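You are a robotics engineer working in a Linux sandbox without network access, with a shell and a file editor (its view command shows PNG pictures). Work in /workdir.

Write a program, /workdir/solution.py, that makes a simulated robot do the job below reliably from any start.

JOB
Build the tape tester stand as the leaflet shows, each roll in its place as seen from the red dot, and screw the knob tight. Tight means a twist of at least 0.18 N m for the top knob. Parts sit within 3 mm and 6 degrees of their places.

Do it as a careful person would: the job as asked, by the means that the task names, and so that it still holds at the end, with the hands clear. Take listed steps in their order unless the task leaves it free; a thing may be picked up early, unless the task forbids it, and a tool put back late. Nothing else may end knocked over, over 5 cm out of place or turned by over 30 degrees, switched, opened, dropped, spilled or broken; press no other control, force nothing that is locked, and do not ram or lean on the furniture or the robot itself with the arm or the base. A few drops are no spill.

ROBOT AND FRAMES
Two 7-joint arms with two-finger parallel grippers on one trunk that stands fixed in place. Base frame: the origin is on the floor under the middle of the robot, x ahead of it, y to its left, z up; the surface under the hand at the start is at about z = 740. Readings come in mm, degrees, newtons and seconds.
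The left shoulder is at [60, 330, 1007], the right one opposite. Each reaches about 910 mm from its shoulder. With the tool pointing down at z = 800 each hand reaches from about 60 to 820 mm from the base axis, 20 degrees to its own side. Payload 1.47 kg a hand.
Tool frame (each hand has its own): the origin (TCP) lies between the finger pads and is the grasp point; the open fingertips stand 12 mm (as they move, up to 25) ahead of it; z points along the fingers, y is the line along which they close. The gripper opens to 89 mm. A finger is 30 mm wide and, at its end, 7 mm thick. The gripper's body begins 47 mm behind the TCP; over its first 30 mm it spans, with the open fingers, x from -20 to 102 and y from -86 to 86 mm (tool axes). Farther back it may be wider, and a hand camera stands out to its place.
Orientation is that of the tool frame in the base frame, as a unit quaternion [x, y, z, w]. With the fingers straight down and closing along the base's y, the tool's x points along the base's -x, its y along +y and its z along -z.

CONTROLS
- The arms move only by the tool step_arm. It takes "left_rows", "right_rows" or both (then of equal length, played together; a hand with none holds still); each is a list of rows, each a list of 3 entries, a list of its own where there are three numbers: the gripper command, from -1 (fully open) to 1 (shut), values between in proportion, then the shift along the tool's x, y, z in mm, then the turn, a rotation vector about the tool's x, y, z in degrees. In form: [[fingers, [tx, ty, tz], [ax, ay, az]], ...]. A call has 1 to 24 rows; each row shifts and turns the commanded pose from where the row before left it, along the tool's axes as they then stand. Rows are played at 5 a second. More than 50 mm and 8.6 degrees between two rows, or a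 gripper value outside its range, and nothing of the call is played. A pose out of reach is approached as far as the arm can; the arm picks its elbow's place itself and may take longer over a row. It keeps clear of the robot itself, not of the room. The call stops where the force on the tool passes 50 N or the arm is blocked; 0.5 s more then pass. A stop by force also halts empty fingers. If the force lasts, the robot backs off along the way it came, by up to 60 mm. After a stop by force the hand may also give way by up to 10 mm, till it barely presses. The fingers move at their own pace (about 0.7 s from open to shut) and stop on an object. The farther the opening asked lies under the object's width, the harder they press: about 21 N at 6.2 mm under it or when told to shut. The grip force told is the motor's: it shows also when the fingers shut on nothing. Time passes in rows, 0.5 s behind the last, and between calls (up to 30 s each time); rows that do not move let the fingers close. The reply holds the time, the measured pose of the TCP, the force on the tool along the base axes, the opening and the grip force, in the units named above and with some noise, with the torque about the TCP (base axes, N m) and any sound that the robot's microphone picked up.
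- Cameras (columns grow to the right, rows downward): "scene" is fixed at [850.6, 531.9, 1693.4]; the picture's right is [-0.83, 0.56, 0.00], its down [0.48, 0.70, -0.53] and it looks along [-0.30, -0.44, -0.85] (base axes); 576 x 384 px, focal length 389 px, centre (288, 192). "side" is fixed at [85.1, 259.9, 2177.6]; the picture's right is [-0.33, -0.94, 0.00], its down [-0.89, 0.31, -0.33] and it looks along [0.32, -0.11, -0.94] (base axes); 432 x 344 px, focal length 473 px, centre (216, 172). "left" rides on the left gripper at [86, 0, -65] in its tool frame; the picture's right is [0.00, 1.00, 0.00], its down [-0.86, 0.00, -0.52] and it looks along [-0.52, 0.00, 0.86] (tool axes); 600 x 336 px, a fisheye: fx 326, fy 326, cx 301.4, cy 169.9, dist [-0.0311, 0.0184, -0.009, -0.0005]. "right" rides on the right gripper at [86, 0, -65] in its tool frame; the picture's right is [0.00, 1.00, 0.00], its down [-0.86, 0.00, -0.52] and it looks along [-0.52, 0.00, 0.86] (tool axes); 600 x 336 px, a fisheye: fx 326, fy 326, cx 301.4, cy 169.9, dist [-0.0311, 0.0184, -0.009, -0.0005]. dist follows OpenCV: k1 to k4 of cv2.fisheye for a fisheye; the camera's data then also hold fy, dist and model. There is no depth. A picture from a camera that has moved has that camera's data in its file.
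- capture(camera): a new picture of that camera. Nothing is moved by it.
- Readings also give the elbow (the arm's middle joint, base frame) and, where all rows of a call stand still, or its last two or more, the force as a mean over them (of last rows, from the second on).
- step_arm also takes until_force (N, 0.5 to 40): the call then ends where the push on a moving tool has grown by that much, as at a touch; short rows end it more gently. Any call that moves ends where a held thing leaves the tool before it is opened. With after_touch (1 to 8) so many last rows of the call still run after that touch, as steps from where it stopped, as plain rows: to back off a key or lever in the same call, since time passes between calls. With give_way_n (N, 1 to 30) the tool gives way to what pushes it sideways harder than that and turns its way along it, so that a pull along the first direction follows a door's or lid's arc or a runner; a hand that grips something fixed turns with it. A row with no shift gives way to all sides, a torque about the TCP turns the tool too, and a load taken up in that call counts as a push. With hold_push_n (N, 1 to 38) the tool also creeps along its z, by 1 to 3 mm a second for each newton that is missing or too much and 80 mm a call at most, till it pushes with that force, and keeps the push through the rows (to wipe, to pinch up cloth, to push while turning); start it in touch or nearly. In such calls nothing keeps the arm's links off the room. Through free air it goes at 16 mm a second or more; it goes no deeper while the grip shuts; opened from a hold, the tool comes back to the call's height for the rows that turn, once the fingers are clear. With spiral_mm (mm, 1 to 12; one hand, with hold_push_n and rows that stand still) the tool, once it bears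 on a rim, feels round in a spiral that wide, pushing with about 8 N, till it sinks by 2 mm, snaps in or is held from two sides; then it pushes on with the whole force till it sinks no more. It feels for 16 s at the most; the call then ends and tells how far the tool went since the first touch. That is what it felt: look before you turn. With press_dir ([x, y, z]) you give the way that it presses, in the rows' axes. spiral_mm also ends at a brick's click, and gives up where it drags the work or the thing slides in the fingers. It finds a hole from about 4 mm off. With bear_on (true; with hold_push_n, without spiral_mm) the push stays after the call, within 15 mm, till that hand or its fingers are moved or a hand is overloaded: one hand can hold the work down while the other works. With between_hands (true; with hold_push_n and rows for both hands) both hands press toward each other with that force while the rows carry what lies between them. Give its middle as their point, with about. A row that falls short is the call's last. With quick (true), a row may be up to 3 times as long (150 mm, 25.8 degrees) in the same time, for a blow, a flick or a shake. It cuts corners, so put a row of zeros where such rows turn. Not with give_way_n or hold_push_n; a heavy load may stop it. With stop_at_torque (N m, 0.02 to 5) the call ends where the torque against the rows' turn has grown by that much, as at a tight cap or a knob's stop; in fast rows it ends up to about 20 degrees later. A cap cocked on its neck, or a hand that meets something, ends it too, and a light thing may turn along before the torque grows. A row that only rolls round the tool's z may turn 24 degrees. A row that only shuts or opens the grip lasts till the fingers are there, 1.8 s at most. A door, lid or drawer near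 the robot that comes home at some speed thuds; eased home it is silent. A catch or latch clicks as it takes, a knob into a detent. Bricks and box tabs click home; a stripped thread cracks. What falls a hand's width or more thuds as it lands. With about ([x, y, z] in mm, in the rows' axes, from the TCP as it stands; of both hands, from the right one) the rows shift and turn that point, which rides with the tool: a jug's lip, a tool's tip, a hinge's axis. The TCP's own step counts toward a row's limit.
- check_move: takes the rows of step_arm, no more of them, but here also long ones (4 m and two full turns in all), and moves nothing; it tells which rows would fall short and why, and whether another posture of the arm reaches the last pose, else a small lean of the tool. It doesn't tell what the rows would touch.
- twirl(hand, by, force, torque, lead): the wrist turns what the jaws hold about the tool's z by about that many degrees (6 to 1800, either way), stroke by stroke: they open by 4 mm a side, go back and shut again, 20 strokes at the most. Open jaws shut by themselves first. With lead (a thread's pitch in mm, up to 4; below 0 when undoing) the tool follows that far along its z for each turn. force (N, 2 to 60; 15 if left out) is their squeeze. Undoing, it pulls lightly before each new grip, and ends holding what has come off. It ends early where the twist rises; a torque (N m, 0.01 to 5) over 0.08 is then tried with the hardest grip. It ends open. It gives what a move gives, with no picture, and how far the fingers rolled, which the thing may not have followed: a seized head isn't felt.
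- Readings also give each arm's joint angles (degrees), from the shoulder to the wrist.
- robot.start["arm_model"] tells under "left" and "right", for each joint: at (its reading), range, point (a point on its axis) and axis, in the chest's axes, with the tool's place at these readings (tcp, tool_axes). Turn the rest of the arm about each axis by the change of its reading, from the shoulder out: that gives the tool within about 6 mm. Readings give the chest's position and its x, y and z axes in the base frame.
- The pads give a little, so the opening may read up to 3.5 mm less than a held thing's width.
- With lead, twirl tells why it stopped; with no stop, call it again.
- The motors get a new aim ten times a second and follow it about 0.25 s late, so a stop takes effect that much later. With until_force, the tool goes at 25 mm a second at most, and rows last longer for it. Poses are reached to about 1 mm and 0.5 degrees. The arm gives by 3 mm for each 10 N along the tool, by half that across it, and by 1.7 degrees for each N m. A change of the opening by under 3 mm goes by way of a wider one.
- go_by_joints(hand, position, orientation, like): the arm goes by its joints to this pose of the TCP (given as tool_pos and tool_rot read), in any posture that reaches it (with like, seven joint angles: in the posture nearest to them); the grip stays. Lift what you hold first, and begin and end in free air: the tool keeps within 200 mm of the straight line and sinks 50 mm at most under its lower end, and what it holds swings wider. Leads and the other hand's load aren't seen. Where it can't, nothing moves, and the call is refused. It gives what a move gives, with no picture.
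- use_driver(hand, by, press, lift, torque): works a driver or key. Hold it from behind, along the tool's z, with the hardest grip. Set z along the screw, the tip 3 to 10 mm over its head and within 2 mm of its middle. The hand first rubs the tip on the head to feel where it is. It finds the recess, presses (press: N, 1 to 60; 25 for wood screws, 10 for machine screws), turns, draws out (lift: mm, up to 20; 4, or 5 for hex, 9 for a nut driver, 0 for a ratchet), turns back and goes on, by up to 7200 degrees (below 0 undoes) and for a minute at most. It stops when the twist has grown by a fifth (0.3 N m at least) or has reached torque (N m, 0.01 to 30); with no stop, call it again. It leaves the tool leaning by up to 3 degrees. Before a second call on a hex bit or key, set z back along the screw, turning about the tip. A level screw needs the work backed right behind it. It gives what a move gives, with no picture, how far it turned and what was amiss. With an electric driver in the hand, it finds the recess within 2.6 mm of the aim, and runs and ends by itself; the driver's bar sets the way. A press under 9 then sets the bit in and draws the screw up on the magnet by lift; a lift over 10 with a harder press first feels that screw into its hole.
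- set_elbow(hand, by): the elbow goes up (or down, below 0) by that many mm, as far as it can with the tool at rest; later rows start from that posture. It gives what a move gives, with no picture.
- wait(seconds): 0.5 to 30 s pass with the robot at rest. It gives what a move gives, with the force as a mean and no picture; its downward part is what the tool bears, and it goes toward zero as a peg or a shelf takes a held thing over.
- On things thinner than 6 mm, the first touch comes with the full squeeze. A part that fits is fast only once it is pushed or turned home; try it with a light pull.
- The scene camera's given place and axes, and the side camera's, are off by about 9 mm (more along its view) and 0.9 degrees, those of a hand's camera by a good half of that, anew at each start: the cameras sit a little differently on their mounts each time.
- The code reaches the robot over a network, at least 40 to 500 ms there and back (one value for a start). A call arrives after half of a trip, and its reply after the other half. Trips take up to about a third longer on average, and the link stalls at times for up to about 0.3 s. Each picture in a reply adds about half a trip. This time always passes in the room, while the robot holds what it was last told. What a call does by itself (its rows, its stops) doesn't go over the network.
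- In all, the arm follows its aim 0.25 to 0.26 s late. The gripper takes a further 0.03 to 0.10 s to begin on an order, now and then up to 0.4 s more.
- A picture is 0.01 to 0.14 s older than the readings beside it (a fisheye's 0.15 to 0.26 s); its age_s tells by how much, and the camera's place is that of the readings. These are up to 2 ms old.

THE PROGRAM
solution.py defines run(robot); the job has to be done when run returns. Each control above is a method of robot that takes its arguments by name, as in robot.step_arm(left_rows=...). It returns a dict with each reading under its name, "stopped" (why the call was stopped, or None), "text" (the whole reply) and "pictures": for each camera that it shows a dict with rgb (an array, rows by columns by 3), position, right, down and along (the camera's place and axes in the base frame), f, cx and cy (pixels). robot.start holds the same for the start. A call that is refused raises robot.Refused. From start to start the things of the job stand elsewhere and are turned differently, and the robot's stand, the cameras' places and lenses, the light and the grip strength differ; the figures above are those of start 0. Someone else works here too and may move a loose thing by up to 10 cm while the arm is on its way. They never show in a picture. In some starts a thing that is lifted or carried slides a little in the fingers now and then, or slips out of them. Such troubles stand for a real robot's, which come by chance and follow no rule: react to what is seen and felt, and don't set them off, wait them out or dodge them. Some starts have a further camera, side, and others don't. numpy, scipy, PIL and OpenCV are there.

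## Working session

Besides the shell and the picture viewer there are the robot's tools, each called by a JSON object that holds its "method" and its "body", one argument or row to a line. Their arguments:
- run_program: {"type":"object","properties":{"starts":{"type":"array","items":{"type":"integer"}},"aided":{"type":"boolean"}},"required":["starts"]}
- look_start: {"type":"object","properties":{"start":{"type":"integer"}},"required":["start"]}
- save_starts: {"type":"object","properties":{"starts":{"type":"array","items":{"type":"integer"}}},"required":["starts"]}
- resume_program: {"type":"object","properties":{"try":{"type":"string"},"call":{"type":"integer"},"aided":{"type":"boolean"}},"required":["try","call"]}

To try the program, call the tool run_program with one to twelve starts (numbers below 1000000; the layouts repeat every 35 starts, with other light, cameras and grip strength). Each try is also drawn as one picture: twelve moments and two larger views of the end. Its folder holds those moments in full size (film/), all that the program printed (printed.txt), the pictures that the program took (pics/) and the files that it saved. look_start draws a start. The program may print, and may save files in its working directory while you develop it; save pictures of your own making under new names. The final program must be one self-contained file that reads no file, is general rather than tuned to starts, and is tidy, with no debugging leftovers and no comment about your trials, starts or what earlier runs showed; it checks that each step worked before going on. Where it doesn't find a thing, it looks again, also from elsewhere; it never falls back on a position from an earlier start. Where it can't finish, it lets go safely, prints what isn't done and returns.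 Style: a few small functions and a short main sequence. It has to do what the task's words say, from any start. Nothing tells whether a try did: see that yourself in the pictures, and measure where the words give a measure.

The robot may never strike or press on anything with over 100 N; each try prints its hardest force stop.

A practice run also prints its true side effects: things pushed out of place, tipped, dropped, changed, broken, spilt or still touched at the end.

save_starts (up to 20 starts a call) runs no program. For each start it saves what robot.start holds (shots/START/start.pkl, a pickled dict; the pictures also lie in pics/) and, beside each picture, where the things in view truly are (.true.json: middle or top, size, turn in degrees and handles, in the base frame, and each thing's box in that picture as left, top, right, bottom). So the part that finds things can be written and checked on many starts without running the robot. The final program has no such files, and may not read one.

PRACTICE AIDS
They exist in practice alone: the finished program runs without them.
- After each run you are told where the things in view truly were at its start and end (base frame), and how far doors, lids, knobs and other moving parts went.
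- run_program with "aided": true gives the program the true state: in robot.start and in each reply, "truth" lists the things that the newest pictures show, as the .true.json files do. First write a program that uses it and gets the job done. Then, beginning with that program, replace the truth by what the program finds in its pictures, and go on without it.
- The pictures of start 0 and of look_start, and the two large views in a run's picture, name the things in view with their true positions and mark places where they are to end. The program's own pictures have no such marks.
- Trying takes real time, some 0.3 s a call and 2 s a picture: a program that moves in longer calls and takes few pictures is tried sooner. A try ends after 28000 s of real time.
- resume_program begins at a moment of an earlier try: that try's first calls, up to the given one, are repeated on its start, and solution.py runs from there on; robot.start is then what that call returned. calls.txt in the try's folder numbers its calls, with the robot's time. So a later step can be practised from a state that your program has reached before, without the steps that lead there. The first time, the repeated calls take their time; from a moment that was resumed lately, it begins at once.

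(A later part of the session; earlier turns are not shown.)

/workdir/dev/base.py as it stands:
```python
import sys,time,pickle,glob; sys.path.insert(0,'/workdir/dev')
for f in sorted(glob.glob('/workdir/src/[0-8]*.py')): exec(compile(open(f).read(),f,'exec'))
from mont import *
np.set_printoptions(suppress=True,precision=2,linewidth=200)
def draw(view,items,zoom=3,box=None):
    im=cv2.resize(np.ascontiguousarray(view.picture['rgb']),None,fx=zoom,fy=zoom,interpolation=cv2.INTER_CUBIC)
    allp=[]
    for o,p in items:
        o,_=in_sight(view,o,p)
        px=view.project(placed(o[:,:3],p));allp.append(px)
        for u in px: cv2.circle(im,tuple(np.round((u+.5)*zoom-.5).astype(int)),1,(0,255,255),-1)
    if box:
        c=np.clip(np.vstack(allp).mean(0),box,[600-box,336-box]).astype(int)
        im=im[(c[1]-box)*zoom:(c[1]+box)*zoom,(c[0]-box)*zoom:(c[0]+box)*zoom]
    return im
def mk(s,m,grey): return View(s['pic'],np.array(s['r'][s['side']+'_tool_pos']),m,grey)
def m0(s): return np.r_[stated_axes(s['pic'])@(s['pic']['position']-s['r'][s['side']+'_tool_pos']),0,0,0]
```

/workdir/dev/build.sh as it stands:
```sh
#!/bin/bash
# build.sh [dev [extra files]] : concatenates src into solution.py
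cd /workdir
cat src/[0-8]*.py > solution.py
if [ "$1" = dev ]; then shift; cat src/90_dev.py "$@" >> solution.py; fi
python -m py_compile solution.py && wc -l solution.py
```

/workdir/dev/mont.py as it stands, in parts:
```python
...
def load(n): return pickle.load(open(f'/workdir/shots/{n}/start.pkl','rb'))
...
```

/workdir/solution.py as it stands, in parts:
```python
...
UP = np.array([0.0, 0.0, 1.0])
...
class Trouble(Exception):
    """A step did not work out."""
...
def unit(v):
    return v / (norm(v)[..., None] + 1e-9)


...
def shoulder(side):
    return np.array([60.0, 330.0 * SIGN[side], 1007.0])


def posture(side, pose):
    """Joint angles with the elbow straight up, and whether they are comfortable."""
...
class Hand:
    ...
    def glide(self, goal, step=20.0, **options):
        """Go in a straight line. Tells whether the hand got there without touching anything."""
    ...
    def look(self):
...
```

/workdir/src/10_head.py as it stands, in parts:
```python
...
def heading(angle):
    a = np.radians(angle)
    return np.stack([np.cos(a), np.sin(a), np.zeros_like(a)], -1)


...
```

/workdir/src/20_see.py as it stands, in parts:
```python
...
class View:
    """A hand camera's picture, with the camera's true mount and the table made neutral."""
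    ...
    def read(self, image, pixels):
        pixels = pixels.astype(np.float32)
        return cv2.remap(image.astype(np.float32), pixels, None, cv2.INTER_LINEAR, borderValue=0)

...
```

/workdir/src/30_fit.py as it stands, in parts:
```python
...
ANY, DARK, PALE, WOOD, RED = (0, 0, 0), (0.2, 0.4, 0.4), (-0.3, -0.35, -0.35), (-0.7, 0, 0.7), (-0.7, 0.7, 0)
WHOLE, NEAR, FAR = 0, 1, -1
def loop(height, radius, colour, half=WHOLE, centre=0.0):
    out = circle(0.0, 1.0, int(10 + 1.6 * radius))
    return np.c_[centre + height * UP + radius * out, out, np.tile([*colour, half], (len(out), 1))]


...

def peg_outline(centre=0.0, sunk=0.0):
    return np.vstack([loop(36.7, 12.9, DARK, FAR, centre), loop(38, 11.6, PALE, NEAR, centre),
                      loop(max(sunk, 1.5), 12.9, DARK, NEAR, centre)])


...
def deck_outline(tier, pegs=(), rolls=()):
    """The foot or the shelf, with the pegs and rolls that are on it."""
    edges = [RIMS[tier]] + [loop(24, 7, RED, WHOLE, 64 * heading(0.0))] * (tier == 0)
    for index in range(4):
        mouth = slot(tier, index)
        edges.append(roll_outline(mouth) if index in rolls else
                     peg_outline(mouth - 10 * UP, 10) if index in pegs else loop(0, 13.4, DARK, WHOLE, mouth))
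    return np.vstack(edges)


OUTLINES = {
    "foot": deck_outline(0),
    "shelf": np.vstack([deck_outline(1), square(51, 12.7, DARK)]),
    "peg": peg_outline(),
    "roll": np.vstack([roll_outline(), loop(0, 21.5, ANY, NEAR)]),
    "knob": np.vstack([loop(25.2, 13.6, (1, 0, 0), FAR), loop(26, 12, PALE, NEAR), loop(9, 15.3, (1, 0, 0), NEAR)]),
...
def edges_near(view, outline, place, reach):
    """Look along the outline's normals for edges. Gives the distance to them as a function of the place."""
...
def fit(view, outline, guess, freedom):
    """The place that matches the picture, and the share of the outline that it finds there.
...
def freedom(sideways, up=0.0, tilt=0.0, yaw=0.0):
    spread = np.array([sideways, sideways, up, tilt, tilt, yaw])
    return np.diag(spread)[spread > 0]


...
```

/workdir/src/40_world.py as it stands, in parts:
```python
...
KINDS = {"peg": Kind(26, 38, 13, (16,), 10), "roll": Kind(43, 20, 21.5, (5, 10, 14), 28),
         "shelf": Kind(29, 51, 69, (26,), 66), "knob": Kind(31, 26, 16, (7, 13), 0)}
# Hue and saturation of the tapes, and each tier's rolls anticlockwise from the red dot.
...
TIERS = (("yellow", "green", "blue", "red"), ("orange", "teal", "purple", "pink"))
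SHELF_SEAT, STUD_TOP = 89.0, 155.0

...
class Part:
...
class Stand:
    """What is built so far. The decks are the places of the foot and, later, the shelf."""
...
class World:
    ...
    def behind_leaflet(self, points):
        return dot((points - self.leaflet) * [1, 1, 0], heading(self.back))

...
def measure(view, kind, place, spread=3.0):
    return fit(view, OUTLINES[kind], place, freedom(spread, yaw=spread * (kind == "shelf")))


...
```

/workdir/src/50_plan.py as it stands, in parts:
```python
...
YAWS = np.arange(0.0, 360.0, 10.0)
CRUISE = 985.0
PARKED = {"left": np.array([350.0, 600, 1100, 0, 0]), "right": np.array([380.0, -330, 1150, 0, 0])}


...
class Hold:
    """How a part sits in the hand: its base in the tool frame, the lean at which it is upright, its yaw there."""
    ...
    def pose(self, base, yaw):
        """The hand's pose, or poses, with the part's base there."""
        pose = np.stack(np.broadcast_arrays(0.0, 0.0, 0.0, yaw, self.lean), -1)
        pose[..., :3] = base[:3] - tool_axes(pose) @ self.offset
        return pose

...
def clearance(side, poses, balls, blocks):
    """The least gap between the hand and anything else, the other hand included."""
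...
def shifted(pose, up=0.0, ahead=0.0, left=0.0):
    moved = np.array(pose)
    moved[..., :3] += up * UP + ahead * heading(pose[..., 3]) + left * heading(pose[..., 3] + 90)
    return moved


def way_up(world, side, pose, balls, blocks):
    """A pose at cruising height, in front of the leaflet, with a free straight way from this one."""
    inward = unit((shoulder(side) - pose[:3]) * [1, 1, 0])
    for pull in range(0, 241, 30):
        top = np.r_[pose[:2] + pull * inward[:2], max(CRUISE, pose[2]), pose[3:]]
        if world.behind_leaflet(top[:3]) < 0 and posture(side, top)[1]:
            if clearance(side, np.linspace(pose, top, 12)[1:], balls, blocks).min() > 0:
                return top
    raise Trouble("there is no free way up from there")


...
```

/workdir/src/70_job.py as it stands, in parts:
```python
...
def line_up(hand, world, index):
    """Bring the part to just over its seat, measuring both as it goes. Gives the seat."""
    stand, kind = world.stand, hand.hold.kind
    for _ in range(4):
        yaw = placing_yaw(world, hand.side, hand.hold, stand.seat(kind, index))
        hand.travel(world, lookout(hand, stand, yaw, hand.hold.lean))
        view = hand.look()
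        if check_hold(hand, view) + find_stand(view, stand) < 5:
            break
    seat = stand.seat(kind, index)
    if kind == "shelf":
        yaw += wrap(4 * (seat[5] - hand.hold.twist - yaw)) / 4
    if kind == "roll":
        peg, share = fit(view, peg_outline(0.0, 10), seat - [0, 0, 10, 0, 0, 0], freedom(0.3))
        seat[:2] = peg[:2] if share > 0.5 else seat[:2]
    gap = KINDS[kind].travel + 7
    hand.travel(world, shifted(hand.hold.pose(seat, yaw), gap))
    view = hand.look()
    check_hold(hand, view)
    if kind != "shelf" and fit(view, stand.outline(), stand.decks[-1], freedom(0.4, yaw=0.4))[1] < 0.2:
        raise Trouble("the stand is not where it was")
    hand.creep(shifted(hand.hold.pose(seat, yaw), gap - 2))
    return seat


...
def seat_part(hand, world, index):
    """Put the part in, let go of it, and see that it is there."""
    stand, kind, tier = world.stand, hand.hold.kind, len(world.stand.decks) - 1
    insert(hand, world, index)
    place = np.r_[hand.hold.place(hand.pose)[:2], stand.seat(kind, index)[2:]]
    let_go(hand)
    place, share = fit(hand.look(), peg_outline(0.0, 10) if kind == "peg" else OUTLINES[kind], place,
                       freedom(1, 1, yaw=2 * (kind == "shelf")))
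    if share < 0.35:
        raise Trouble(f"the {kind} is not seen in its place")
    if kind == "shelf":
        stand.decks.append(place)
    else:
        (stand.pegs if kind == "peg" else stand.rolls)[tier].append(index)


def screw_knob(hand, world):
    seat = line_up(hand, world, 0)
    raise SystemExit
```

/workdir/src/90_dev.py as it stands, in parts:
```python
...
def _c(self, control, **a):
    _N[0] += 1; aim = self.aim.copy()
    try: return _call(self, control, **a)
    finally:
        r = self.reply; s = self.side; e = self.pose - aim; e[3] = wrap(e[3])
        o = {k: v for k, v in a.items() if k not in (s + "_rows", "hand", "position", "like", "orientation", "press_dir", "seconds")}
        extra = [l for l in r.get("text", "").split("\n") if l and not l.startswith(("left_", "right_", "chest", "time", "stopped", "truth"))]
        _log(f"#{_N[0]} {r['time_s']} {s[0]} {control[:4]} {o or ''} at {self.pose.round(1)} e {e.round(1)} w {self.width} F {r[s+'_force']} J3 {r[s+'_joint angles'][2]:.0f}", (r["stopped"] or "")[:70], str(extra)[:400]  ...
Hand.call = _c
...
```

View /workdir/runs/009_start1/film.png

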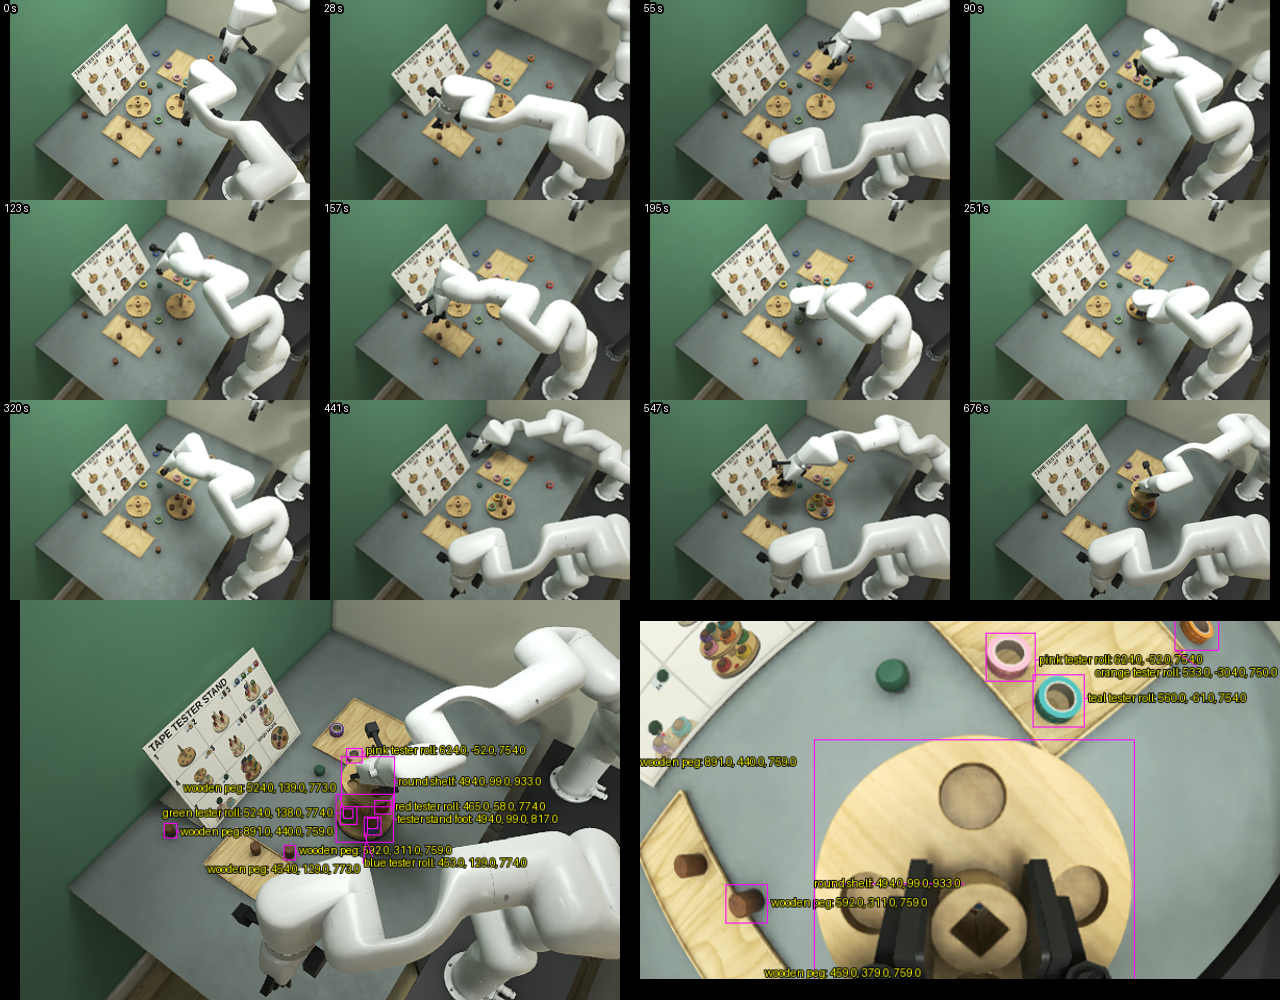

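```bash
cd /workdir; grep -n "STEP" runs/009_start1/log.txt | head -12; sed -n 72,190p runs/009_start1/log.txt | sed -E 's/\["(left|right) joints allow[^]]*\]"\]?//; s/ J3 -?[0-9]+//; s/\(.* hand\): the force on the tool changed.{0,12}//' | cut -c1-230
```

```text
65:STEP peg 0 round 0 call 59
103:STEP peg 1 round 0 call 89
144:STEP peg 2 round 0 call 122
178:STEP peg 3 round 0 call 150
218:STEP yellow 0 round 0 call 182
253:STEP green 1 round 0 call 211
287:STEP blue 2 round 0 call 239
323:STEP red 3 round 0 call 269
356:STEP shelf 0 round 0 call 296
421:STEP shelf 0 round 1 call 350
423:STEP shelf 0 round 2 call 350
425:STEP shelf 0 round 3 call 350
#66 114.3 l step {'until_force': 4} at [692.8 122.7 785.8 -49.9  24.9] e [-1.1  0.5  0.8  0.1 -0.1] w 44.5 F [-0.9, 0.7, 0.1]  
#67 115.5 l wait  at [692.9 122.7 786.2 -50.   24.9] e [-1.   0.5  1.2  0.  -0.1] w 44.5 F [0.2, -0.5, -0.5]  
   fit v15 sight [695.4 119.8 740.    0.    0.    6. ] d [-0.41 -0.09  0.    0.    0.    0.  ] q 0.61
#69 116.9 l step  at [692.9 122.7 786.  -50.   24.9] e [-1.   0.5  1.   0.  -0.1] w 25.8 F [-0.2, 0.4, -0.6]  
#70 118.5 l step  at [692.4 123.1 830.5 -50.   24.9] e [-1.5  0.9  0.5  0.  -0.1] w 25.8 F [0.0, 0.0, -1.1]  
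#71 120.8 l step  at [692.5 123.3 985.7 -50.   24.9] e [-1.4  1.1  0.7  0.  -0.1] w 25.8 F [-0.3, 0.1, -0.1]  
#72 123.2 l go_b  at [633.6  96.6 985.4   0.7  25.1] e [-0.1 -0.   0.4  0.   0.1] w 25.8 F [-0.3, -0.1, 0.2]  
#73 125.2 l go_b  at [573.6  70.6 984.7  50.6  25.1] e [ 0.1 -0.4 -0.3 -0.1  0.1] w 25.8 F [-0.5, -0.1, -0.4]  
#74 127.0 l go_b  at [513.3  45.6 985.   99.8  24.8] e [ 0.   0.1  0.  -0.2 -0.2] w 25.8 F [1.1, -0.7, -0.3]  
#75 128.1 l wait  at [513.5  45.7 985.2  99.7  24.8] e [ 0.2  0.2  0.2 -0.3 -0.2] w 25.8 F [0.0, -0.2, 0.2]  
   fit v16 check_hold [ 512.9   49.3  937.9    1.5    0.3 -204.3] d [ 0.04 -0.12 -1.11  1.48  0.25  0.  ] q 0.66
   fit v16 check_hold [ 513.7   45.2  936.9   -5.1   -0.9 -204.3] d [ 0.83 -4.17 -2.07 -5.1  -0.87  0.  ] q 0.82
SLID 9.738011413357867 Hold(kind='peg', offset=array([-20.7 ,   0.12,  43.62]), lean=np.float64(30.00349672120743), twist=np.float64(-303.98584175109863))
   fit v16 find_stand [503.6 100.7 740.    0.    0.  279.8] d [ 0.09 -0.    0.    0.    0.   -0.07] q 1.00
#77 129.9 l go_b  at [529.1  28.8 984.5 110.2  30.3] e [-0.6 -0.4 -0.5  0.2  0.3] w 25.8 F [-0.4, -0.5, -0.4]  
#78 131.0 l wait  at [529.6  29.1 984.9 110.2  30.2] e [-0.1 -0.1 -0.1  0.2  0.2] w 25.8 F [0.3, 0.4, -0.3]  
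   fit v17 check_hold [ 528.3   33.   936.8    0.5    0.2 -193.8] d [-0.01  0.05  0.02  0.5   0.18  0.  ] q 0.79
   fit v17 check_hold [ 528.3   33.   936.6    0.7    0.3 -193.8] d [-0.    0.08 -0.17  0.69  0.25  0.  ] q 0.74
   fit v17 find_stand [503.5 100.4 740.    0.    0.  279.9] d [-0.09 -0.25  0.    0.    0.    0.05] q 1.00
#80 132.6 l go_b  at [546.   67.2 985.  110.1  29.8] e [-0.3 -0.3  0.   0.1 -0.2] w 25.8 F [0.7, 0.6, -0.2]  
#81 139.9 l step {'until_force': 4} at [546.6  65.8 818.6 110.1  29.8] e [ 0.3 -1.7 -0.5  0.1 -0.2] w 25.8 F [-0.2, -0.7, 0.5]  
#82 141.1 l wait  at [546.6  65.8 819.  110.1  29.8] e [ 0.3 -1.7 -0.1  0.1 -0.2] w 25.8 F [-0.4, -0.3, -0.1]  
   fit v18 check_hold [ 545.5   69.3  770.7   -0.    -0.  -193.9] d [ 0.06 -0.07 -0.18 -0.03 -0.01  0.  ] q 0.68
   fit v18 check_hold [ 544.    73.5  771.9    6.6    2.4 -193.9] d [-1.43  4.14  0.98  6.57  2.4   0.  ] q 0.79
   fit v18 line_up [503.8 100.6 740.    0.    0.  279.8] d [ 0.22  0.18  0.    0.    0.   -0.09] q 0.77
#84 142.3 l step {'until_force': 4} at [546.9  65.8 817.5 110.1  29.8] e [ 0.6 -1.7  0.2  0.1 -0.2] w 25.8 F [-0.1, -0.2, 0.1]  
#85 145.3 l step {'until_force': 5} at [547.3  65.2 800.3 110.1  29.6] e [ 1.  -2.3  2.   0.1 -0.4] w 25.8 F [0.3, -0.5, 0.9] stopped in row 10 
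#86 146.7 l step  at [546.7  66.1 800.5 110.1  30.1] e [-0.6  0.9  0.2 -0.   0.5] w 35.5 F [-0.3, 0.2, -0.4]  
#87 148.3 l step  at [546.8  65.6 835.9 110.1  30.1] e [-0.5  0.4  0.6 -0.   0.5] w 35.5 F [0.4, 0.4, 1.0]  
#88 149.5 l wait  at [546.8  65.5 835.8 110.1  30.1] e [-0.5  0.3  0.5 -0.   0.5] w 35.5 F [0.5, 0.1, -0.9]  
   fit v19 seat_part [545.4  71.3 750.9   0.    0.    0. ] d [-0.82  2.78 -3.07  0.    0.    0.  ] q 0.70
STEP peg 1 round 0 call 89
#90 153.0 l step  at [546.9  63.7 985.2 110.   29.9] e [-0.4 -1.5  0.2 -0.1  0.4] w 35.5 F [0.0, 0.3, 0.0]  
#91 154.1 l step  at [546.9  63.8 985.6 110.1  30.1] e [-0.4 -1.4  0.6 -0.   0.5] w 43.8 F [0.1, -0.2, -0.1]  
#92 155.6 l go_b  at [603.  246.8 985.1  90.9  27.1] e [-0.6 -0.2  0.1 -0.1 -0.2] w 43.8 F [-0.1, 0.7, -0.4]  
#93 157.2 l go_b  at [659.8 429.2 984.6  70.1  25.1] e [-0.1  0.5 -0.4  0.1  0.1] w 43.8 F [-0.6, 0.1, 0.3]  
#94 163.9 l step {'until_force': 4} at [659.2 428.8 834.4  70.1  25.1] e [-0.7  0.1  0.4  0.1  0.1] w 43.8 F [0.3, 0.1, 0.1]  
#95 165.1 l wait  at [659.3 428.9 834.3  70.1  25.1] e [-0.6  0.2  0.3  0.1  0.1] w 43.8 F [0.0, -0.5, 0.2]  
   fit v20 sight [661.1 432.4 744.    0.    0.   -3.1] d [0.19 0.84 0.   0.   0.   0.  ] q 0.63
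#97 166.1 l step {'until_force': 4} at [659.4 428.9 828.9  70.1  25.1] e [-0.7 -0.7 -0.1  0.1  0.1] w 43.8 F [0.3, 0.3, 0.6]  
#98 168.5 l step {'until_force': 4} at [659.6 428.5 789.3  70.1  25.1] e [-0.5 -1.1  0.3  0.1  0.1] w 43.8 F [-0.3, -0.2, -0.1]  
#99 169.7 l wait  at [659.6 428.4 789.6  70.1  25.1] e [-0.5 -1.2  0.6  0.1  0.1] w 43.8 F [-0.3, 0.2, -0.1]  
   fit v21 sight [661.2 432.  744.    0.    0.   -3.1] d [ 0.09 -0.39  0.    0.    0.    0.  ] q 0.69
#101 171.1 l step  at [659.6 428.4 789.4  70.1  25.1] e [-0.5 -1.2  0.4  0.1  0.1] w 25.6 F [-0.4, -0.1, -1.0]  
#102 172.8 l step  at [659.7 428.8 834.5  70.1  25.1] e [-0.4 -0.8  0.5  0.1  0.1] w 25.6 F [-0.3, 0.3, -0.2]  
#103 175.0 l step  at [659.3 428.4 985.1  70.1  25. ] e [-0.8 -1.2  0.1  0.1  0. ] w 25.6 F [-0.4, 0.6, 0.4]  
#104 177.3 l go_b  at [576.6 292.7 985.2  -3.2  25. ] e [-0.3  0.1  0.2 -0.3 -0. ] w 25.6 F [-0.3, 0.9, 0.2]  
#105 179.8 l go_b  at [493.4 155.1 985.4 -80.   24.8] e [-0.4 -0.6  0.4 -0.  -0.2] w 25.6 F [0.6, -0.4, 0.0]  
#106 181.0 l wait  at [493.5 155.6 985.2 -79.9  24.8] e [-0.3 -0.1  0.2  0.1 -0.2] w 25.6 F [-0.3, -0.4, 0.2]  
   fit v22 check_hold [ 494.   152.   938.3   -1.9   -0.3 -153. ] d [-0.13  0.   -1.31 -1.92 -0.34  0.  ] q 0.68
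   fit v22 check_hold [ 493.2  156.   937.7    4.8    0.9 -153. ] d [-0.94  3.97 -1.83  4.84  0.87  0.  ] q 0.81
SLID 9.13950055025352 Hold(kind='peg', offset=array([-20.23,   0.22,  42.92]), lean=np.float64(29.666957176281336), twist=np.float64(-73.13487458229065))
   fit v22 find_stand [503.2 101.1 740.    0.    0.  280. ] d [-0.35  0.62  0.    0.    0.    0.18] q 1.00
#108 182.6 l go_b  at [503.5 175.5 984.4 -90.1  29.6] e [ 0.3 -0.3 -0.6 -0.1 -0.1] w 25.6 F [-0.9, 0.2, -0.5]  
#109 183.7 l wait  at [503.4 175.2 984.7 -90.   29.6] e [ 0.2 -0.6 -0.3  0.  -0.1] w 25.6 F [0.0, -0.2, 0.5]  
   fit v23 check_hold [ 503.2  171.8  936.7   -0.6   -0.  -163.1] d [ 0.03  0.14 -0.69 -0.57 -0.    0.  ] q 0.75
   fit v23 check_hold [ 503.3  172.   935.5   -1.    -0.  -163.1] d [ 0.14  0.35 -1.87 -0.98 -0.    0.  ] q 0.78
   fit v23 find_stand [503.5 101.2 740.    0.    0.  280. ] d [ 0.3   0.09  0.    0.    0.   -0.03] q 1.00
#111 185.1 l go_b  at [532.8 146.6 985.7 -90.   29.6] e [-0.   0.3  0.7  0.  -0.1] w 25.6 F [-0.3, -0.5, -0.4]  
#112 192.4 l step {'until_force': 4} at [532.9 146.  818.6 -89.9  29.5] e [ 0.1 -0.3 -0.4  0.1 -0.2] w 25.6 F [-0.4, -0.1, -0.3]  
#113 193.5 l wait  at [532.9 145.9 819.  -90.   29.6] e [ 0.1 -0.4  0.   0.  -0.1] w 25.6 F [0.3, -0.4, 0.0]  
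   fit v24 check_hold [ 532.7  142.9  771.    -0.6   -0.  -163.1] d [-0.01  0.4   0.01 -0.64 -0.    0.  ] q 0.64
   fit v24 check_hold [ 532.4  143.   770.2    0.5    0.  -163.1] d [-0.34  0.51 -0.8   0.51  0.    0.  ] q 0.64
   fit v24 line_up [503.2 101.5 740.    0.    0.  280. ] d [-0.25  0.38  0.    0.    0.   -0.05] q 0.72
#115 194.8 l step {'until_force': 4} at [531.9 145.4 816.8 -90.   29.6] e [-0.9 -0.5 -0.2  0.  -0.1] w 25.6 F [-0.9, -0.2, -0.5]  
#116 196.9 l step {'until_force': 5} at [533.1 145.3 808.7 -90.   29.6] e [ 0.3 -0.6 10.7  0.  -0.1] w 25.6 F [-0.8, 0.4, 0.4] stopped in row 7 
#117 204.2 l step {'hold_push_n': 8, 'spiral_mm': 2.5} at [532.2 150.5 799.9 -89.9  29.7] e [-0.9  5.2 -8.8  0.1  0.1] w 25.6 F [0.1, 0.5, 1.2] stopped in row 3 (left hand): it sank and bears again, or is held from , 'the left too
#118 205.0 l step {'until_force': 5} at [532.3 150.5 799.8 -89.9  29.8] e [ 0.1  0.   1.8 -0.   0.2] w 25.6 F [-1.3, 0.7, 4.8]  
#119 206.5 l step  at [532.2 150.6 799.8 -89.9  29.8] e [ 0.   0.1  1.8 -0.   0.2] w 35.7 F [0.0, -0.6, -0.8]  
#120 208.1 l step  at [532.3 150.2 832.8 -89.9  29.8] e [ 0.1 -0.3 -0.2 -0.   0.2] w 35.7 F [-1.1, -0.3, -0.4]  
#121 209.2 l wait  at [532.4 150.1 832.5 -89.9  29.8] e [ 0.2 -0.4 -0.5 -0.   0.2] w 35.7 F [0.0, 0.5, 0.2]  
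   fit v25 seat_part [532.2 144.9 750.3   0.    0.    0. ] d [ 0.05 -2.3  -3.72  0.    0.    0.  ] q 0.77
STEP peg 2 round 0 call 122
#123 212.9 l step  at [532.2 151.8 984.6 -89.8  29.7] e [ 0.   1.3 -0.4  0.1 -0. ] w 35.7 F [0.3, -0.1, -0.8]  
#124 213.9 l step  at [532.6 151.8 985.3 -89.9  29.8] e [ 0.4  1.3  0.3 -0.   0.2] w 43.7 F [-0.7, 0.0, -0.1]  
#125 215.1 l go_b  at [561.8 348.6 985.3 -53.3  27.4] e [0.  1.8 0.3 0.2 0. ] w 43.7 F [-0.4, 0.6, 0.1]  
#126 217.2 l go_b  at [591.7 542.3 985.1 -20.1  25. ] e [ 0.3 -0.8  0.1 -0.1  0. ] w 43.7 F [0.4, -0.2, 0.3]  
#127 224.8 l step {'until_force': 4} at [590.8 543.2 830.1 -20.1  25. ] e [-0.6  0.1  0.1 -0.1  0. ] w 43.7 F [-0.7, -0.7, 0.1]  
#128 225.9 l wait  at [590.9 543.1 830.3 -20.1  25. ] e [-0.5  0.   0.3 -0.1  0. ] w 43.7 F [-0.8, 0.1, -0.5]  
   fit v26 sight [594.4 542.9 740.    0.    0.  -34. ] d [0.15 0.81 0.   0.   0.   0.  ] q 0.77
#130 227.1 l step {'until_force': 4} at [591.5 544.  824.4 -20.1  25. ] e [-0.   0.1 -0.6 -0.1  0. ] w 43.7 F [0.4, 0.2, -0.8]  
#131 229.6 l step {'until_force': 4} at [590.5 544.3 785.6 -20.1  25. ] e [-1.   0.4  0.6 -0.1  0. ] w 43.7 F [-0.8, 0.7, 0.1]  
#132 230.7 l wait  at [590.5 544.3 785.8 -20.1  25. ] e [-1.   0.4  0.8 -0.1  0. ] w 43.7 F [0.5, 0.4, 0.7]  
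   fit v27 sight [594.2 542.8 740.    0.    0.  -34. ] d [-0.15 -0.09  0.    0.    0.    0.  ] q 0.54
#134 232.4 l step  at [590.5 544.3 785.8 -20.1  25. ] e [-1.   0.4  0.8 -0.1  0. ] w 26.2 F [-0.3, 0.1, -0.3]  
#135 234.1 l step  at [590.3 544.1 830.7 -20.1  24.9] e [-1.2  0.2  0.7 -0.1 -0.1] w 26.2 F [0.9, 0.4, 0.3]  
#136 236.3 l step  at [591.  544.1 985.3 -20.   24.9] e [-0.5  0.2  0.3 -0.  -0.1] w 26.2 F [0.4, 0.1, -0.9]  
#137 237.7 l go_b  at [543.  349.6 985.3 -47.8  25.1] e [ 0.3 -0.5  0.3 -0.2  0.1] w 26.2 F [0.1, 0.3, -0.5]  
#138 238.9 l go_b  at [493.9 155.7 985.4 -80.3  25. ] e [ 0.1 -0.7  0.4 -0.3  0. ] w 26.2 F [0.0, -0.3, 0.3]  
#139 240.0 l wait  at [494.1 156.2 984.7 -80.   25.1] e [ 0.3 -0.2 -0.3 -0.   0.1] w 26.2 F [-0.2, -0.3, -0.9]  
   fit v28 check_hold [ 494.9  151.4  937.5   -2.3   -0.4 -454. ] d [ 0.12 -0.79 -1.44 -2.31 -0.41  0.  ] q 0.74
   fit v28 check_hold [ 494.1  156.1  933.     2.3    0.4 -454. ] d [-0.72  3.98 -5.92  2.28  0.4   0.  ] q 0.69
SLID 3.8800906563419137 Hold(kind='peg', offset=array([-15.6 ,   0.02,  44.85]), lean=np.float64(22.76883768766224), twist=np.float64(-373.957950592041))
   fit v28 find_stand [503.1 101.5 740.    0.    0.  280.3] d [-0.44  0.38  0.    0.    0.    0.29] q 0.98
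#141 241.5 l go_b  at [460.7 133.5 984.7 -80.2  22.8] e [-0.1  0.1 -0.3 -0.2 -0. ] w 26.2 F [-0.5, 1.1, -0.4]  
#142 248.8 l step {'until_force': 4} at [459.9 133.8 819.1 -80.2  22.8] e [-0.9  0.4  0.7 -0.2 -0. ] w 26.2 F [-0.1, 0.7, -0.5]  
#143 249.9 l wait  at [460.  133.9 819.5 -80.2  22.8] e [-0.8  0.5  1.1 -0.2 -0. ] w 26.2 F [-1.1, 1.0, 0.3]  
   fit v29 check_hold [ 460.4  130.7  771.5   -0.8   -0.1 -454.1] d [-0.06 -0.27 -0.6  -0.82 -0.14  0.  ] q 0.72
   fit v29 check_hold [ 461.1  127.3  773.9   -4.6   -0.8 -454.1] d [ 0.6  -3.65  1.8  -4.61 -0.8   0.  ] q 0.82
   fit v29 line_up [502.9 102.4 740.    0.    0.  280.2] d [-0.16  0.81  0.    0.    0.   -0.11] q 0.66
#145 251.2 l step {'until_force': 4} at [461.  134.4 817.5 -80.2  22.8] e [ 0.1  0.7  0.5 -0.2 -0. ] w 26.2 F [-0.3, -0.2, -0.4]  
#146 254.1 l step {'until_force': 5} at [461.  134.2 800.4 -80.2  22.8] e [ 0.1  0.5  2.4 -0.2 -0. ] w 26.2 F [0.0, 0.1, 0.4] stopped in row 10 
#147 255.2 l step  at [460.9 134.2 800.3 -80.2  22.8] e [-0.1  0.  -0.1  0.   0. ] w 35.7 F [0.1, -0.7, 0.3]  
#148 256.8 l step  at [461.2 135.1 836.  -80.2  22.8] e [ 0.2  0.9  0.6 -0.   0.1] w 35.7 F [0.3, -0.4, -0.1]  
#149 257.9 l wait  at [461.  134.8 835.6 -80.2  22.8] e [0.  0.6 0.2 0.  0. ] w 35.7 F [0.3, 0.0, 0.7]  
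   fit v30 seat_part [461.3 130.3 754.9   0.    0.    0. ] d [-0.12 -0.74  0.92  0.    0.    0.  ] q 0.58
STEP peg 3 round 0 call 150
#151 261.6 l step  at [460.6 134.2 984.5 -80.2  22.8] e [-0.4  0.  -0.5 -0.   0.1] w 35.7 F [0.4, -0.1, -0.4]  
#152 262.6 l step  at [460.6 134.1 984.5 -80.2  22.8] e [-0.4 -0.1 -0.5  0.   0. ] w 43.4 F [0.1, 0.3, -0.2]  
#153 263.9 l go_b  at [393.6 284.  985.1 -59.8  25.1] e [0.3 0.2 0.1 0.2 0.1] w 43.4 F [-0.1, -0.7, 0.0]  
#154 270.8 l step {'until_force': 4} at [393.5 284.8 829.9 -59.9  24.9] e [ 0.2  1.  -0.1  0.1 -0.1] w 43.4 F [0.9, 0.0, -0.1]  
#155 271.9 l wait  at [393.6 284.8 830.3 -60.   24.9] e [ 0.3  1.   0.3  0.  -0.1] w 43.4 F [0.4, -0.3, 0.7]  
   fit v31 sight [394.7 281.8 740.    0.    0.  -14. ] d [-0.13  0.63  0.    0.    0.    0.  ] q 0.92
#157 273.0 l step {'until_force': 4} at [393.2 285.7 824.9 -60.   24.9] e [ 0.   1.3 -0.1  0.  -0.1] w 43.4 F [0.8, 0.2, -0.4]  
#158 275.4 l step {'until_force': 4} at [393.5 285.3 785.4 -59.9  24.9] e [ 0.3  0.9  0.4  0.1 -0.1] w 43.4 F [0.7, 0.2, 0.5]  
#159 276.5 l wait  at [393.2 285.2 785.5 -60.   24.9] e [ 0.   0.8  0.5  0.  -0.1] w 43.4 F [0.2, -0.6, 0.3]  
   fit v32 sight [394.8 281.7 740.    0.    0.  -14. ] d [ 0.1  -0.09  0.    0.    0.    0.  ] q 0.62
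#161 278.2 l step  at [393.2 285.2 785.4 -60.   24.9] e [ 0.   0.8  0.4  0.  -0.1] w 25.4 F [1.6, 0.0, 0.2]  
#162 279.9 l step  at [392.1 285.3 830.9 -60.   24.9] e [-1.1  0.9  0.9  0.  -0.1] w 25.4 F [0.1, -0.5, 0.4]  
```

```bash
cd /workdir && cat dev/mont.py && cat >> dev/base.py <<'E'
def views(run):
    V=pickle.load(open(glob.glob(f'/workdir/runs/{run}*/views.pkl')[0] if '/' not in run else run+'/views.pkl','rb'))
    return V
def vw(d): return View(d['pic'],d['tcp'],d['mount'],d['grey'])
def gamma(im,g=0.55): return (255*(im/255.)**g).astype(np.uint8)
def save(name,ims,cols):
    h=max(i.shape[0] for i in ims);w=max(i.shape[1] for i in ims)
    rows=-(-len(ims)//cols);out=np.zeros((rows*h,cols*w,3),np.uint8)
    for k,i in enumerate(ims): out[k//cols*h:k//cols*h+i.shape[0],k%cols*w:k%cols*w+i.shape[1]]=i
    cv2.imwrite('/workdir/view/'+name+'.png',out[...,::-1])
def label(im,t):
    im=np.ascontiguousarray(im);cv2.putText(im,str(t),(3,14),0,0.45,(0,0,0),3);cv2.putText(im,str(t),(3,14),0,0.45,(255,255,0),1);return im
E
cat > /tmp/a.py <<'E'
exec(open('/workdir/dev/base.py').read())
V=views('009')
ims=[]
for n in (15,16,18,28):
    d=V[n];v=vw(d)
    crop=lambda im: gamma(im[150*3:336*3,230*3:370*3])
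    ims.append(label(crop(draw(v,[],3)),n))
    f=d['fits'][0]; ims.append(crop(draw(v,[(f['outline'],f['place'] if n==15 else f['guess'])],3)))
save('a',ims,4)
E
python /tmp/a.py
```

```text
import pickle,cv2,numpy as np,sys
def load(n): return pickle.load(open(f'/workdir/shots/{n}/start.pkl','rb'))
def mont(ims,cols,out,scale=1):
    h=max(i.shape[0] for i in ims); w=max(i.shape[1] for i in ims)
    rows=(len(ims)+cols-1)//cols
    M=np.zeros((rows*h,cols*w,3),np.uint8)
    for k,i in enumerate(ims):
        r,c=divmod(k,cols); M[r*h:r*h+i.shape[0],c*w:c*w+i.shape[1]]=i
    if scale!=1: M=cv2.resize(M,None,fx=scale,fy=scale,interpolation=cv2.INTER_CUBIC)
    cv2.imwrite(out,M[...,::-1])
import json,glob
def truth(n):
    out={}
    for f in glob.glob(f'/workdir/shots/{n}/pics/*.true.json'):
        for t in json.load(open(f))['things']:
            out[(t['name'],tuple(t['centre']))]=t
    return list(out.values())
```

View /workdir/view/a.png

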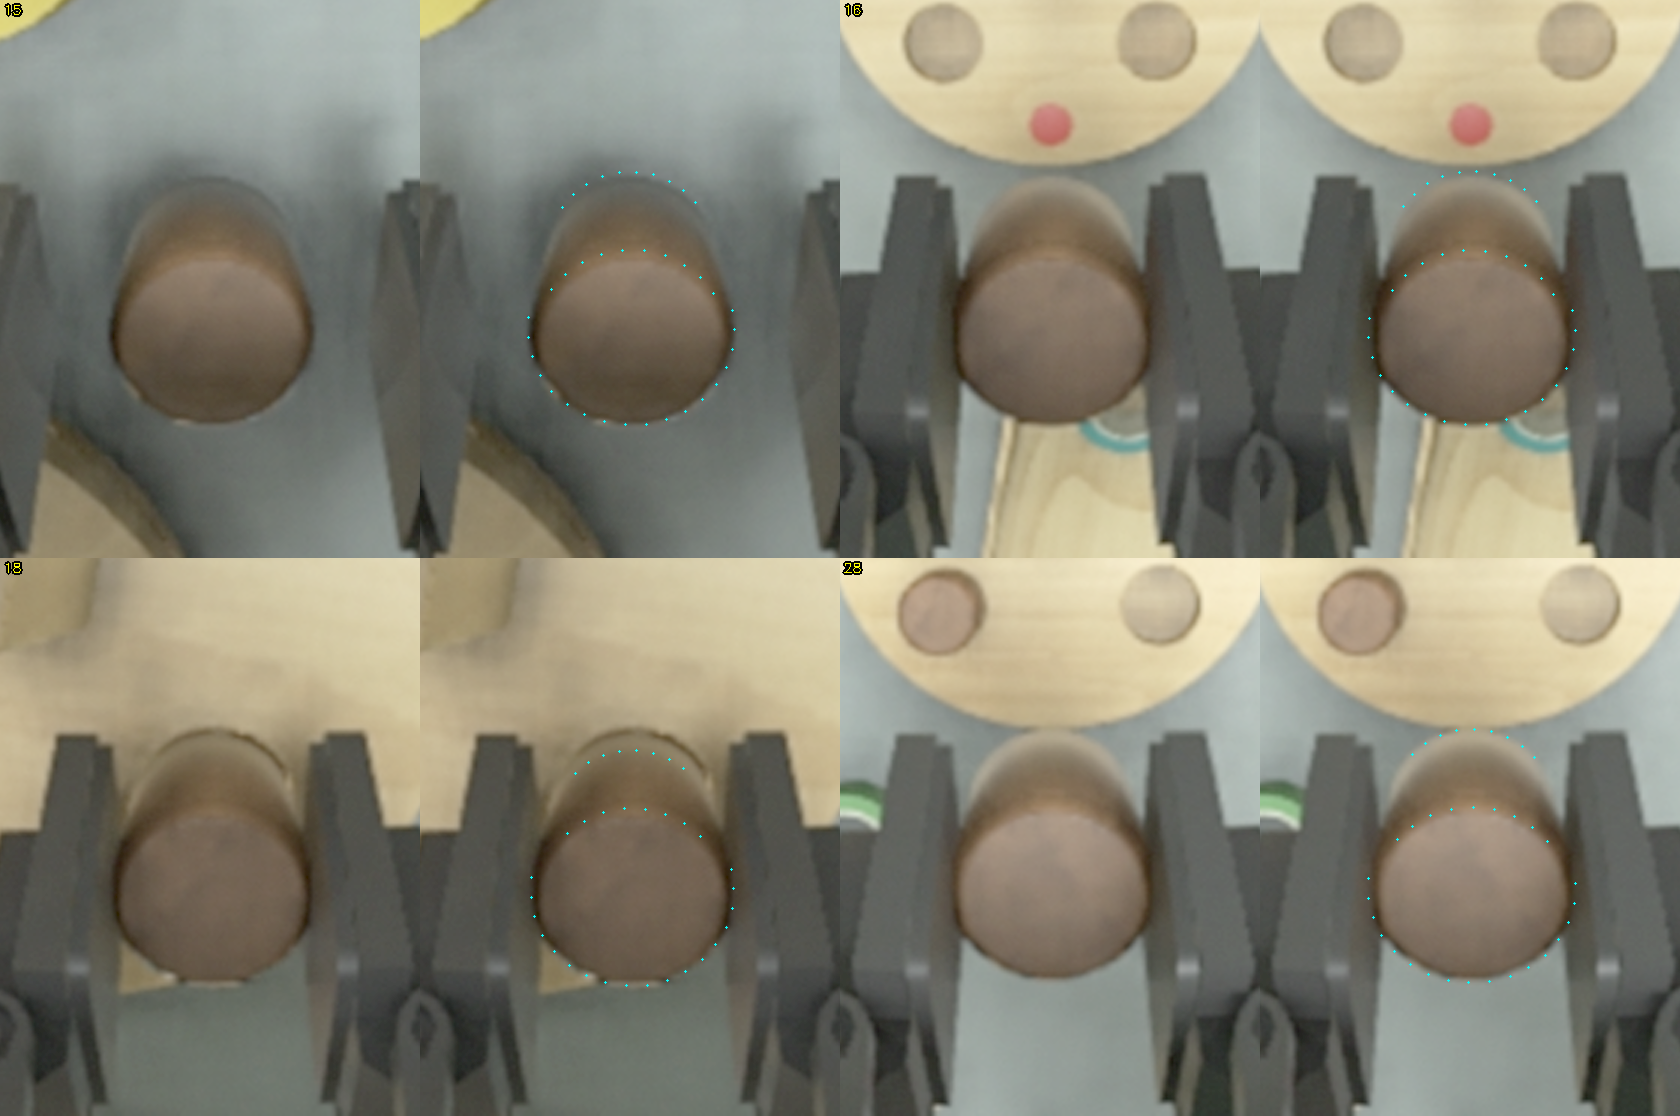

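```bash
cd /workdir && sed -n '294,298p' runs/009_start1/calls.txt | cut -c1-200; head -3 runs/009_start1/calls.txt | cut -c1-200; cat > /tmp/a.py <<'E'
exec(open('/workdir/dev/base.py').read())
V=views('009')
def radial(v,o,p,reach=4):
    dist,c=edges_near(v,o,p,reach); d=dist(p); return d
for n,d in enumerate(V):
    for f in d['fits']:
        if f['who']=='sight' and len(f['outline'])==len(OUTLINES['peg']):
            v=vw(d)
            far=loop(36.5,13,DARK,FAR)
            p,q=fit(v,far,f['place'],freedom(1))
            out=[]
            for r in (10,10.5,11,11.5,12):
                dd=radial(v,loop(38,r,PALE,NEAR),p); out.append((r,round(float(np.median(dd)),2),len(dd)))
            rs=[(r,round(fit(v,loop(36.5,r,DARK,FAR),p,freedom(1))[1],2),round(float(np.std(radial(v,loop(36.5,r,DARK,FAR),fit(v,loop(36.5,r,DARK,FAR),p,freedom(1))[0],1.5))),2)) for r in (12.4,12.7,13,13.3)]
            print(n,p[:2],(p-f['place'])[:2]@heading(d['pose'][3])[:2],q,out,rs)
E
python /tmp/a.py
```

```text
294 521.6 s step_arm
295 522.7 s wait
296 522.9 s capture
297 525.5 s step_arm
298 526.5 s step_arm
1 3.8 s go_by_joints
2 7.7 s go_by_joints
3 8.9 s wait
14 [695.93 119.66] 0.23278803748809557 0.6666666666666666 [(10, -0.28, 9), (10.5, 0.72, 9), (11, 1.65, 9), (11.5, 2.53, 10), (12, 3.29, 7)] [(12.4, np.float64(0.94), 0.48), (12.7, np.float64(0.78), 0.64), (13, np.float64(0.67), 0.45), (13.3, np.float64(0.61), 0.49)]
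15 [695.56 119.62] 0.2140767210521551 0.8888888888888888 [(10, -0.88, 9), (10.5, 0.46, 9), (11, 1.81, 10), (11.5, 3.05, 10), (12, 1.81, 6)] [(12.4, np.float64(0.71), 0.59), (12.7, np.float64(1.0), 0.4), (13, np.float64(0.89), 0.48), (13.3, np.float64(0.67), 0.5)]
20 [661.18 432.46] 0.07686040919656226 0.8235294117647058 [(10, -3.17, 7), (10.5, -2.2, 7), (11, -1.09, 7), (11.5, -0.1, 8), (12, 0.85, 7)] [(12.4, np.float64(1.0), 0.23), (12.7, np.float64(0.88), 0.41), (13, np.float64(0.82), 0.47), (13.3, np.float64(0.68), 0.45)]
21 [661.29 432.07] 0.07949243774118395 0.8235294117647058 [(10, -2.98, 4), (10.5, -2.75, 9), (11, -1.37, 10), (11.5, 0.07, 10), (12, 1.31, 10)] [(12.4, np.float64(0.76), 0.49), (12.7, np.float64(1.0), 0.27), (13, np.float64(0.82), 0.52), (13.3, np.float64(0.58), 0.5)]
26 [594.8  542.75] 0.4371956056858241 1.0 [(10, -1.73, 9), (10.5, -0.65, 9), (11, 0.34, 9), (11.5, 1.26, 9), (12, 2.32, 9)] [(12.4, np.float64(0.88), 0.46), (12.7, np.float64(1.0), 0.31), (13, np.float64(1.0), 0.34), (13.3, np.float64(0.67), 0.59)]
27 [594.92 542.57] 0.7189111270918899 0.9444444444444444 [(10, -1.9, 9), (10.5, -0.49, 9), (11, 0.66, 9), (11.5, 2.2, 9), (12, 3.17, 6)] [(12.4, np.float64(0.71), 0.43), (12.7, np.float64(0.94), 0.45), (13, np.float64(0.94), 0.39), (13.3, np.float64(0.78), 0.48)]
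31 [394.96 281.55] 0.35446134813160074 0.9444444444444444 [(10, -1.99, 9), (10.5, -1.0, 9), (11, 0.01, 9), (11.5, 1.04, 10), (12, 2.06, 9)] [(12.4, np.float64(0.94), 0.35), (12.7, np.float64(1.0), 0.19), (13, np.float64(0.94), 0.35), (13.3, np.float64(0.78), 0.5)]
32 [395.08 281.23] 0.5702767794587487 1.0 [(10, -1.92, 10), (10.5, -0.27, 9), (11, 0.63, 10), (11.5, 2.28, 10), (12, 3.14, 9)] [(12.4, np.float64(0.71), 0.55), (12.7, np.float64(1.0), 0.33), (13, np.float64(1.0), 0.32), (13.3, np.float64(0.67), 0.51)]
```

```bash
cd /workdir && cat > dev/resume.sh <<'E'
#!/bin/bash
# resume.sh RUN CALL [extra files]: builds a dev solution.py that goes on from the saved state at that call
cd /workdir
python - "$1" "$2" <<'P'
import sys,glob,pickle,base64
st=pickle.load(open(glob.glob(f'/workdir/runs/{sys.argv[1]}*/states.pkl')[0],'rb'))
call=int(sys.argv[2])
open('/tmp/res.py','w').write(f'''
import base64
_S = _pk.loads(base64.b64decode({base64.b64encode(st[call])!r})); _N[0] = {call}
STEPS = STEPS[len(STEPS) - len(_S["world"]["wanted"]):]
def get_ready(hands, wanted, round_):
    for s, h in hands.items():
        vars(h).update(_S["hands"][s]); h.hold = h.hold and Hold(**h.hold)
    return World(**{{**_S["world"], "wanted": wanted}}, stand=Stand(**_S["stand"]), loose=[Part(**p) for p in _S["loose"]])
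''')
P
shift; shift
dev/build.sh dev /tmp/res.py "$@"
E
chmod +x dev/resume.sh
cat > dev/lg.sh <<'E'
#!/bin/bash
# lg.sh RUN FROM TO : compact view of log lines
f=$(ls -d /workdir/runs/$1*/log.txt | head -1)
sed -n "$2,$3p" $f | cut -c1-${4:-220}
E
chmod +x dev/lg.sh
python - <<'E'
import re
def sub(f,a,b,n=1):
    s=open(f).read(); assert a in s,(f,a); open(f,'w').write(s.replace(a,b))
sub('src/30_fit.py','''def peg_outline(centre=0.0, sunk=0.0):
    return np.vstack([loop(36.7, 12.9, DARK, FAR, centre), loop(38, 11.6, PALE, NEAR, centre),
                      loop(max(sunk, 1.5), 12.9, DARK, NEAR, centre)])''','''def peg_outline(centre=0.0):
    return np.vstack([loop(36.3, 12.9, DARK, FAR, centre), loop(38, 11, PALE, NEAR, centre)])''')
sub('src/30_fit.py','peg_outline(mouth - 10 * UP, 10)','peg_outline(mouth - 10 * UP)')
sub('src/40_world.py','SHELF_SEAT, STUD_TOP = 89.0','SHELF_SEAT, STUD_TOP = 94.0')
sub('src/40_world.py','(26,), 66)','(26,), 61)')
sub('src/40_world.py','(7, 13), 0)','(7, 13), 10)')
sub('src/70_job.py','peg_outline(0.0, 10), seat','OUTLINES["peg"], seat')
sub('src/70_job.py','peg_outline(0.0, 10) if kind == "peg" else OUTLINES[kind], place,\n                       freedom','OUTLINES[kind], place, freedom')
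sub('src/70_job.py','''    raise SystemExit
''','''    hand.glide(shifted(hand.hold.pose(seat, hand.aim[3]), -4), 2, until_force=4)
    hand.look()
    hand.hold = None
    for _ in range(2):
        hand.call("twirl", hand=hand.side, by=1080, force=15, torque=0.25, lead=1.25)
        hand.look()
    hand.aim = hand.pose.copy()
    hand.opening = 50
    hand.glide(shifted(hand.aim, 35), 8)
    hand.look()
''')
sub('src/50_plan.py','''    inward = unit((shoulder(side) - pose[:3]) * [1, 1, 0])
    for pull in range(0, 241, 30):
        top = np.r_[pose[:2] + pull * inward[:2], max(CRUISE, pose[2]), pose[3:]]
        if world.behind_leaflet(top[:3]) < 0 and posture(side, top)[1]:
            if clearance(side, np.linspace(pose, top, 12)[1:], balls, blocks).min() > 0:
                return top
    raise Trouble("there is no free way up from there")
''','''    inward = unit((shoulder(side) - pose[:3]) * [1, 1, 0])
    tops = np.array([np.r_[pose[:2] + pull * inward[:2], max(CRUISE, pose[2]), pose[3:]] for pull in PULLS])
    gaps = clearance(side, np.linspace(pose, tops, 12)[1:], balls, blocks).min(0)
    possible = (world.behind_leaflet(tops[:, :3]) < 0) & posture(side, tops)[1]
    return tops[np.argmax(np.minimum(gaps, 0) + 100 * possible)]
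''')
sub('src/50_plan.py','CRUISE = 985.0\n','CRUISE = 985.0\nPULLS = (0, 30, -30, 60, -60, 90, 120, 150, 180, 210, 240)\n')
sub('src/90_dev.py','''if l and not l.startswith(("left_", "right_", "chest", "time", "stopped", "truth"))]''','''if l and not l.startswith(("left_", "right_", "chest", "time", "stopped", "truth")) and "joints allow a turn" not in l]''')
sub('src/90_dev.py','''(r["stopped"] or "")[:70]''','''(r["stopped"] or "").replace("the force on the tool changed by as much as", "")[:200]''')
sub('src/90_dev.py','''F {r[s+'_force']} J3 {r[s+'_joint angles'][2]:.0f}"''','''F {r[s+'_force']}" + (f" T {r[s+'_torque']}" if control == "twirl" or "stop_at_torque" in a else "")''')
E
dev/resume.sh 009 296
```

```text
1185 solution.py
```

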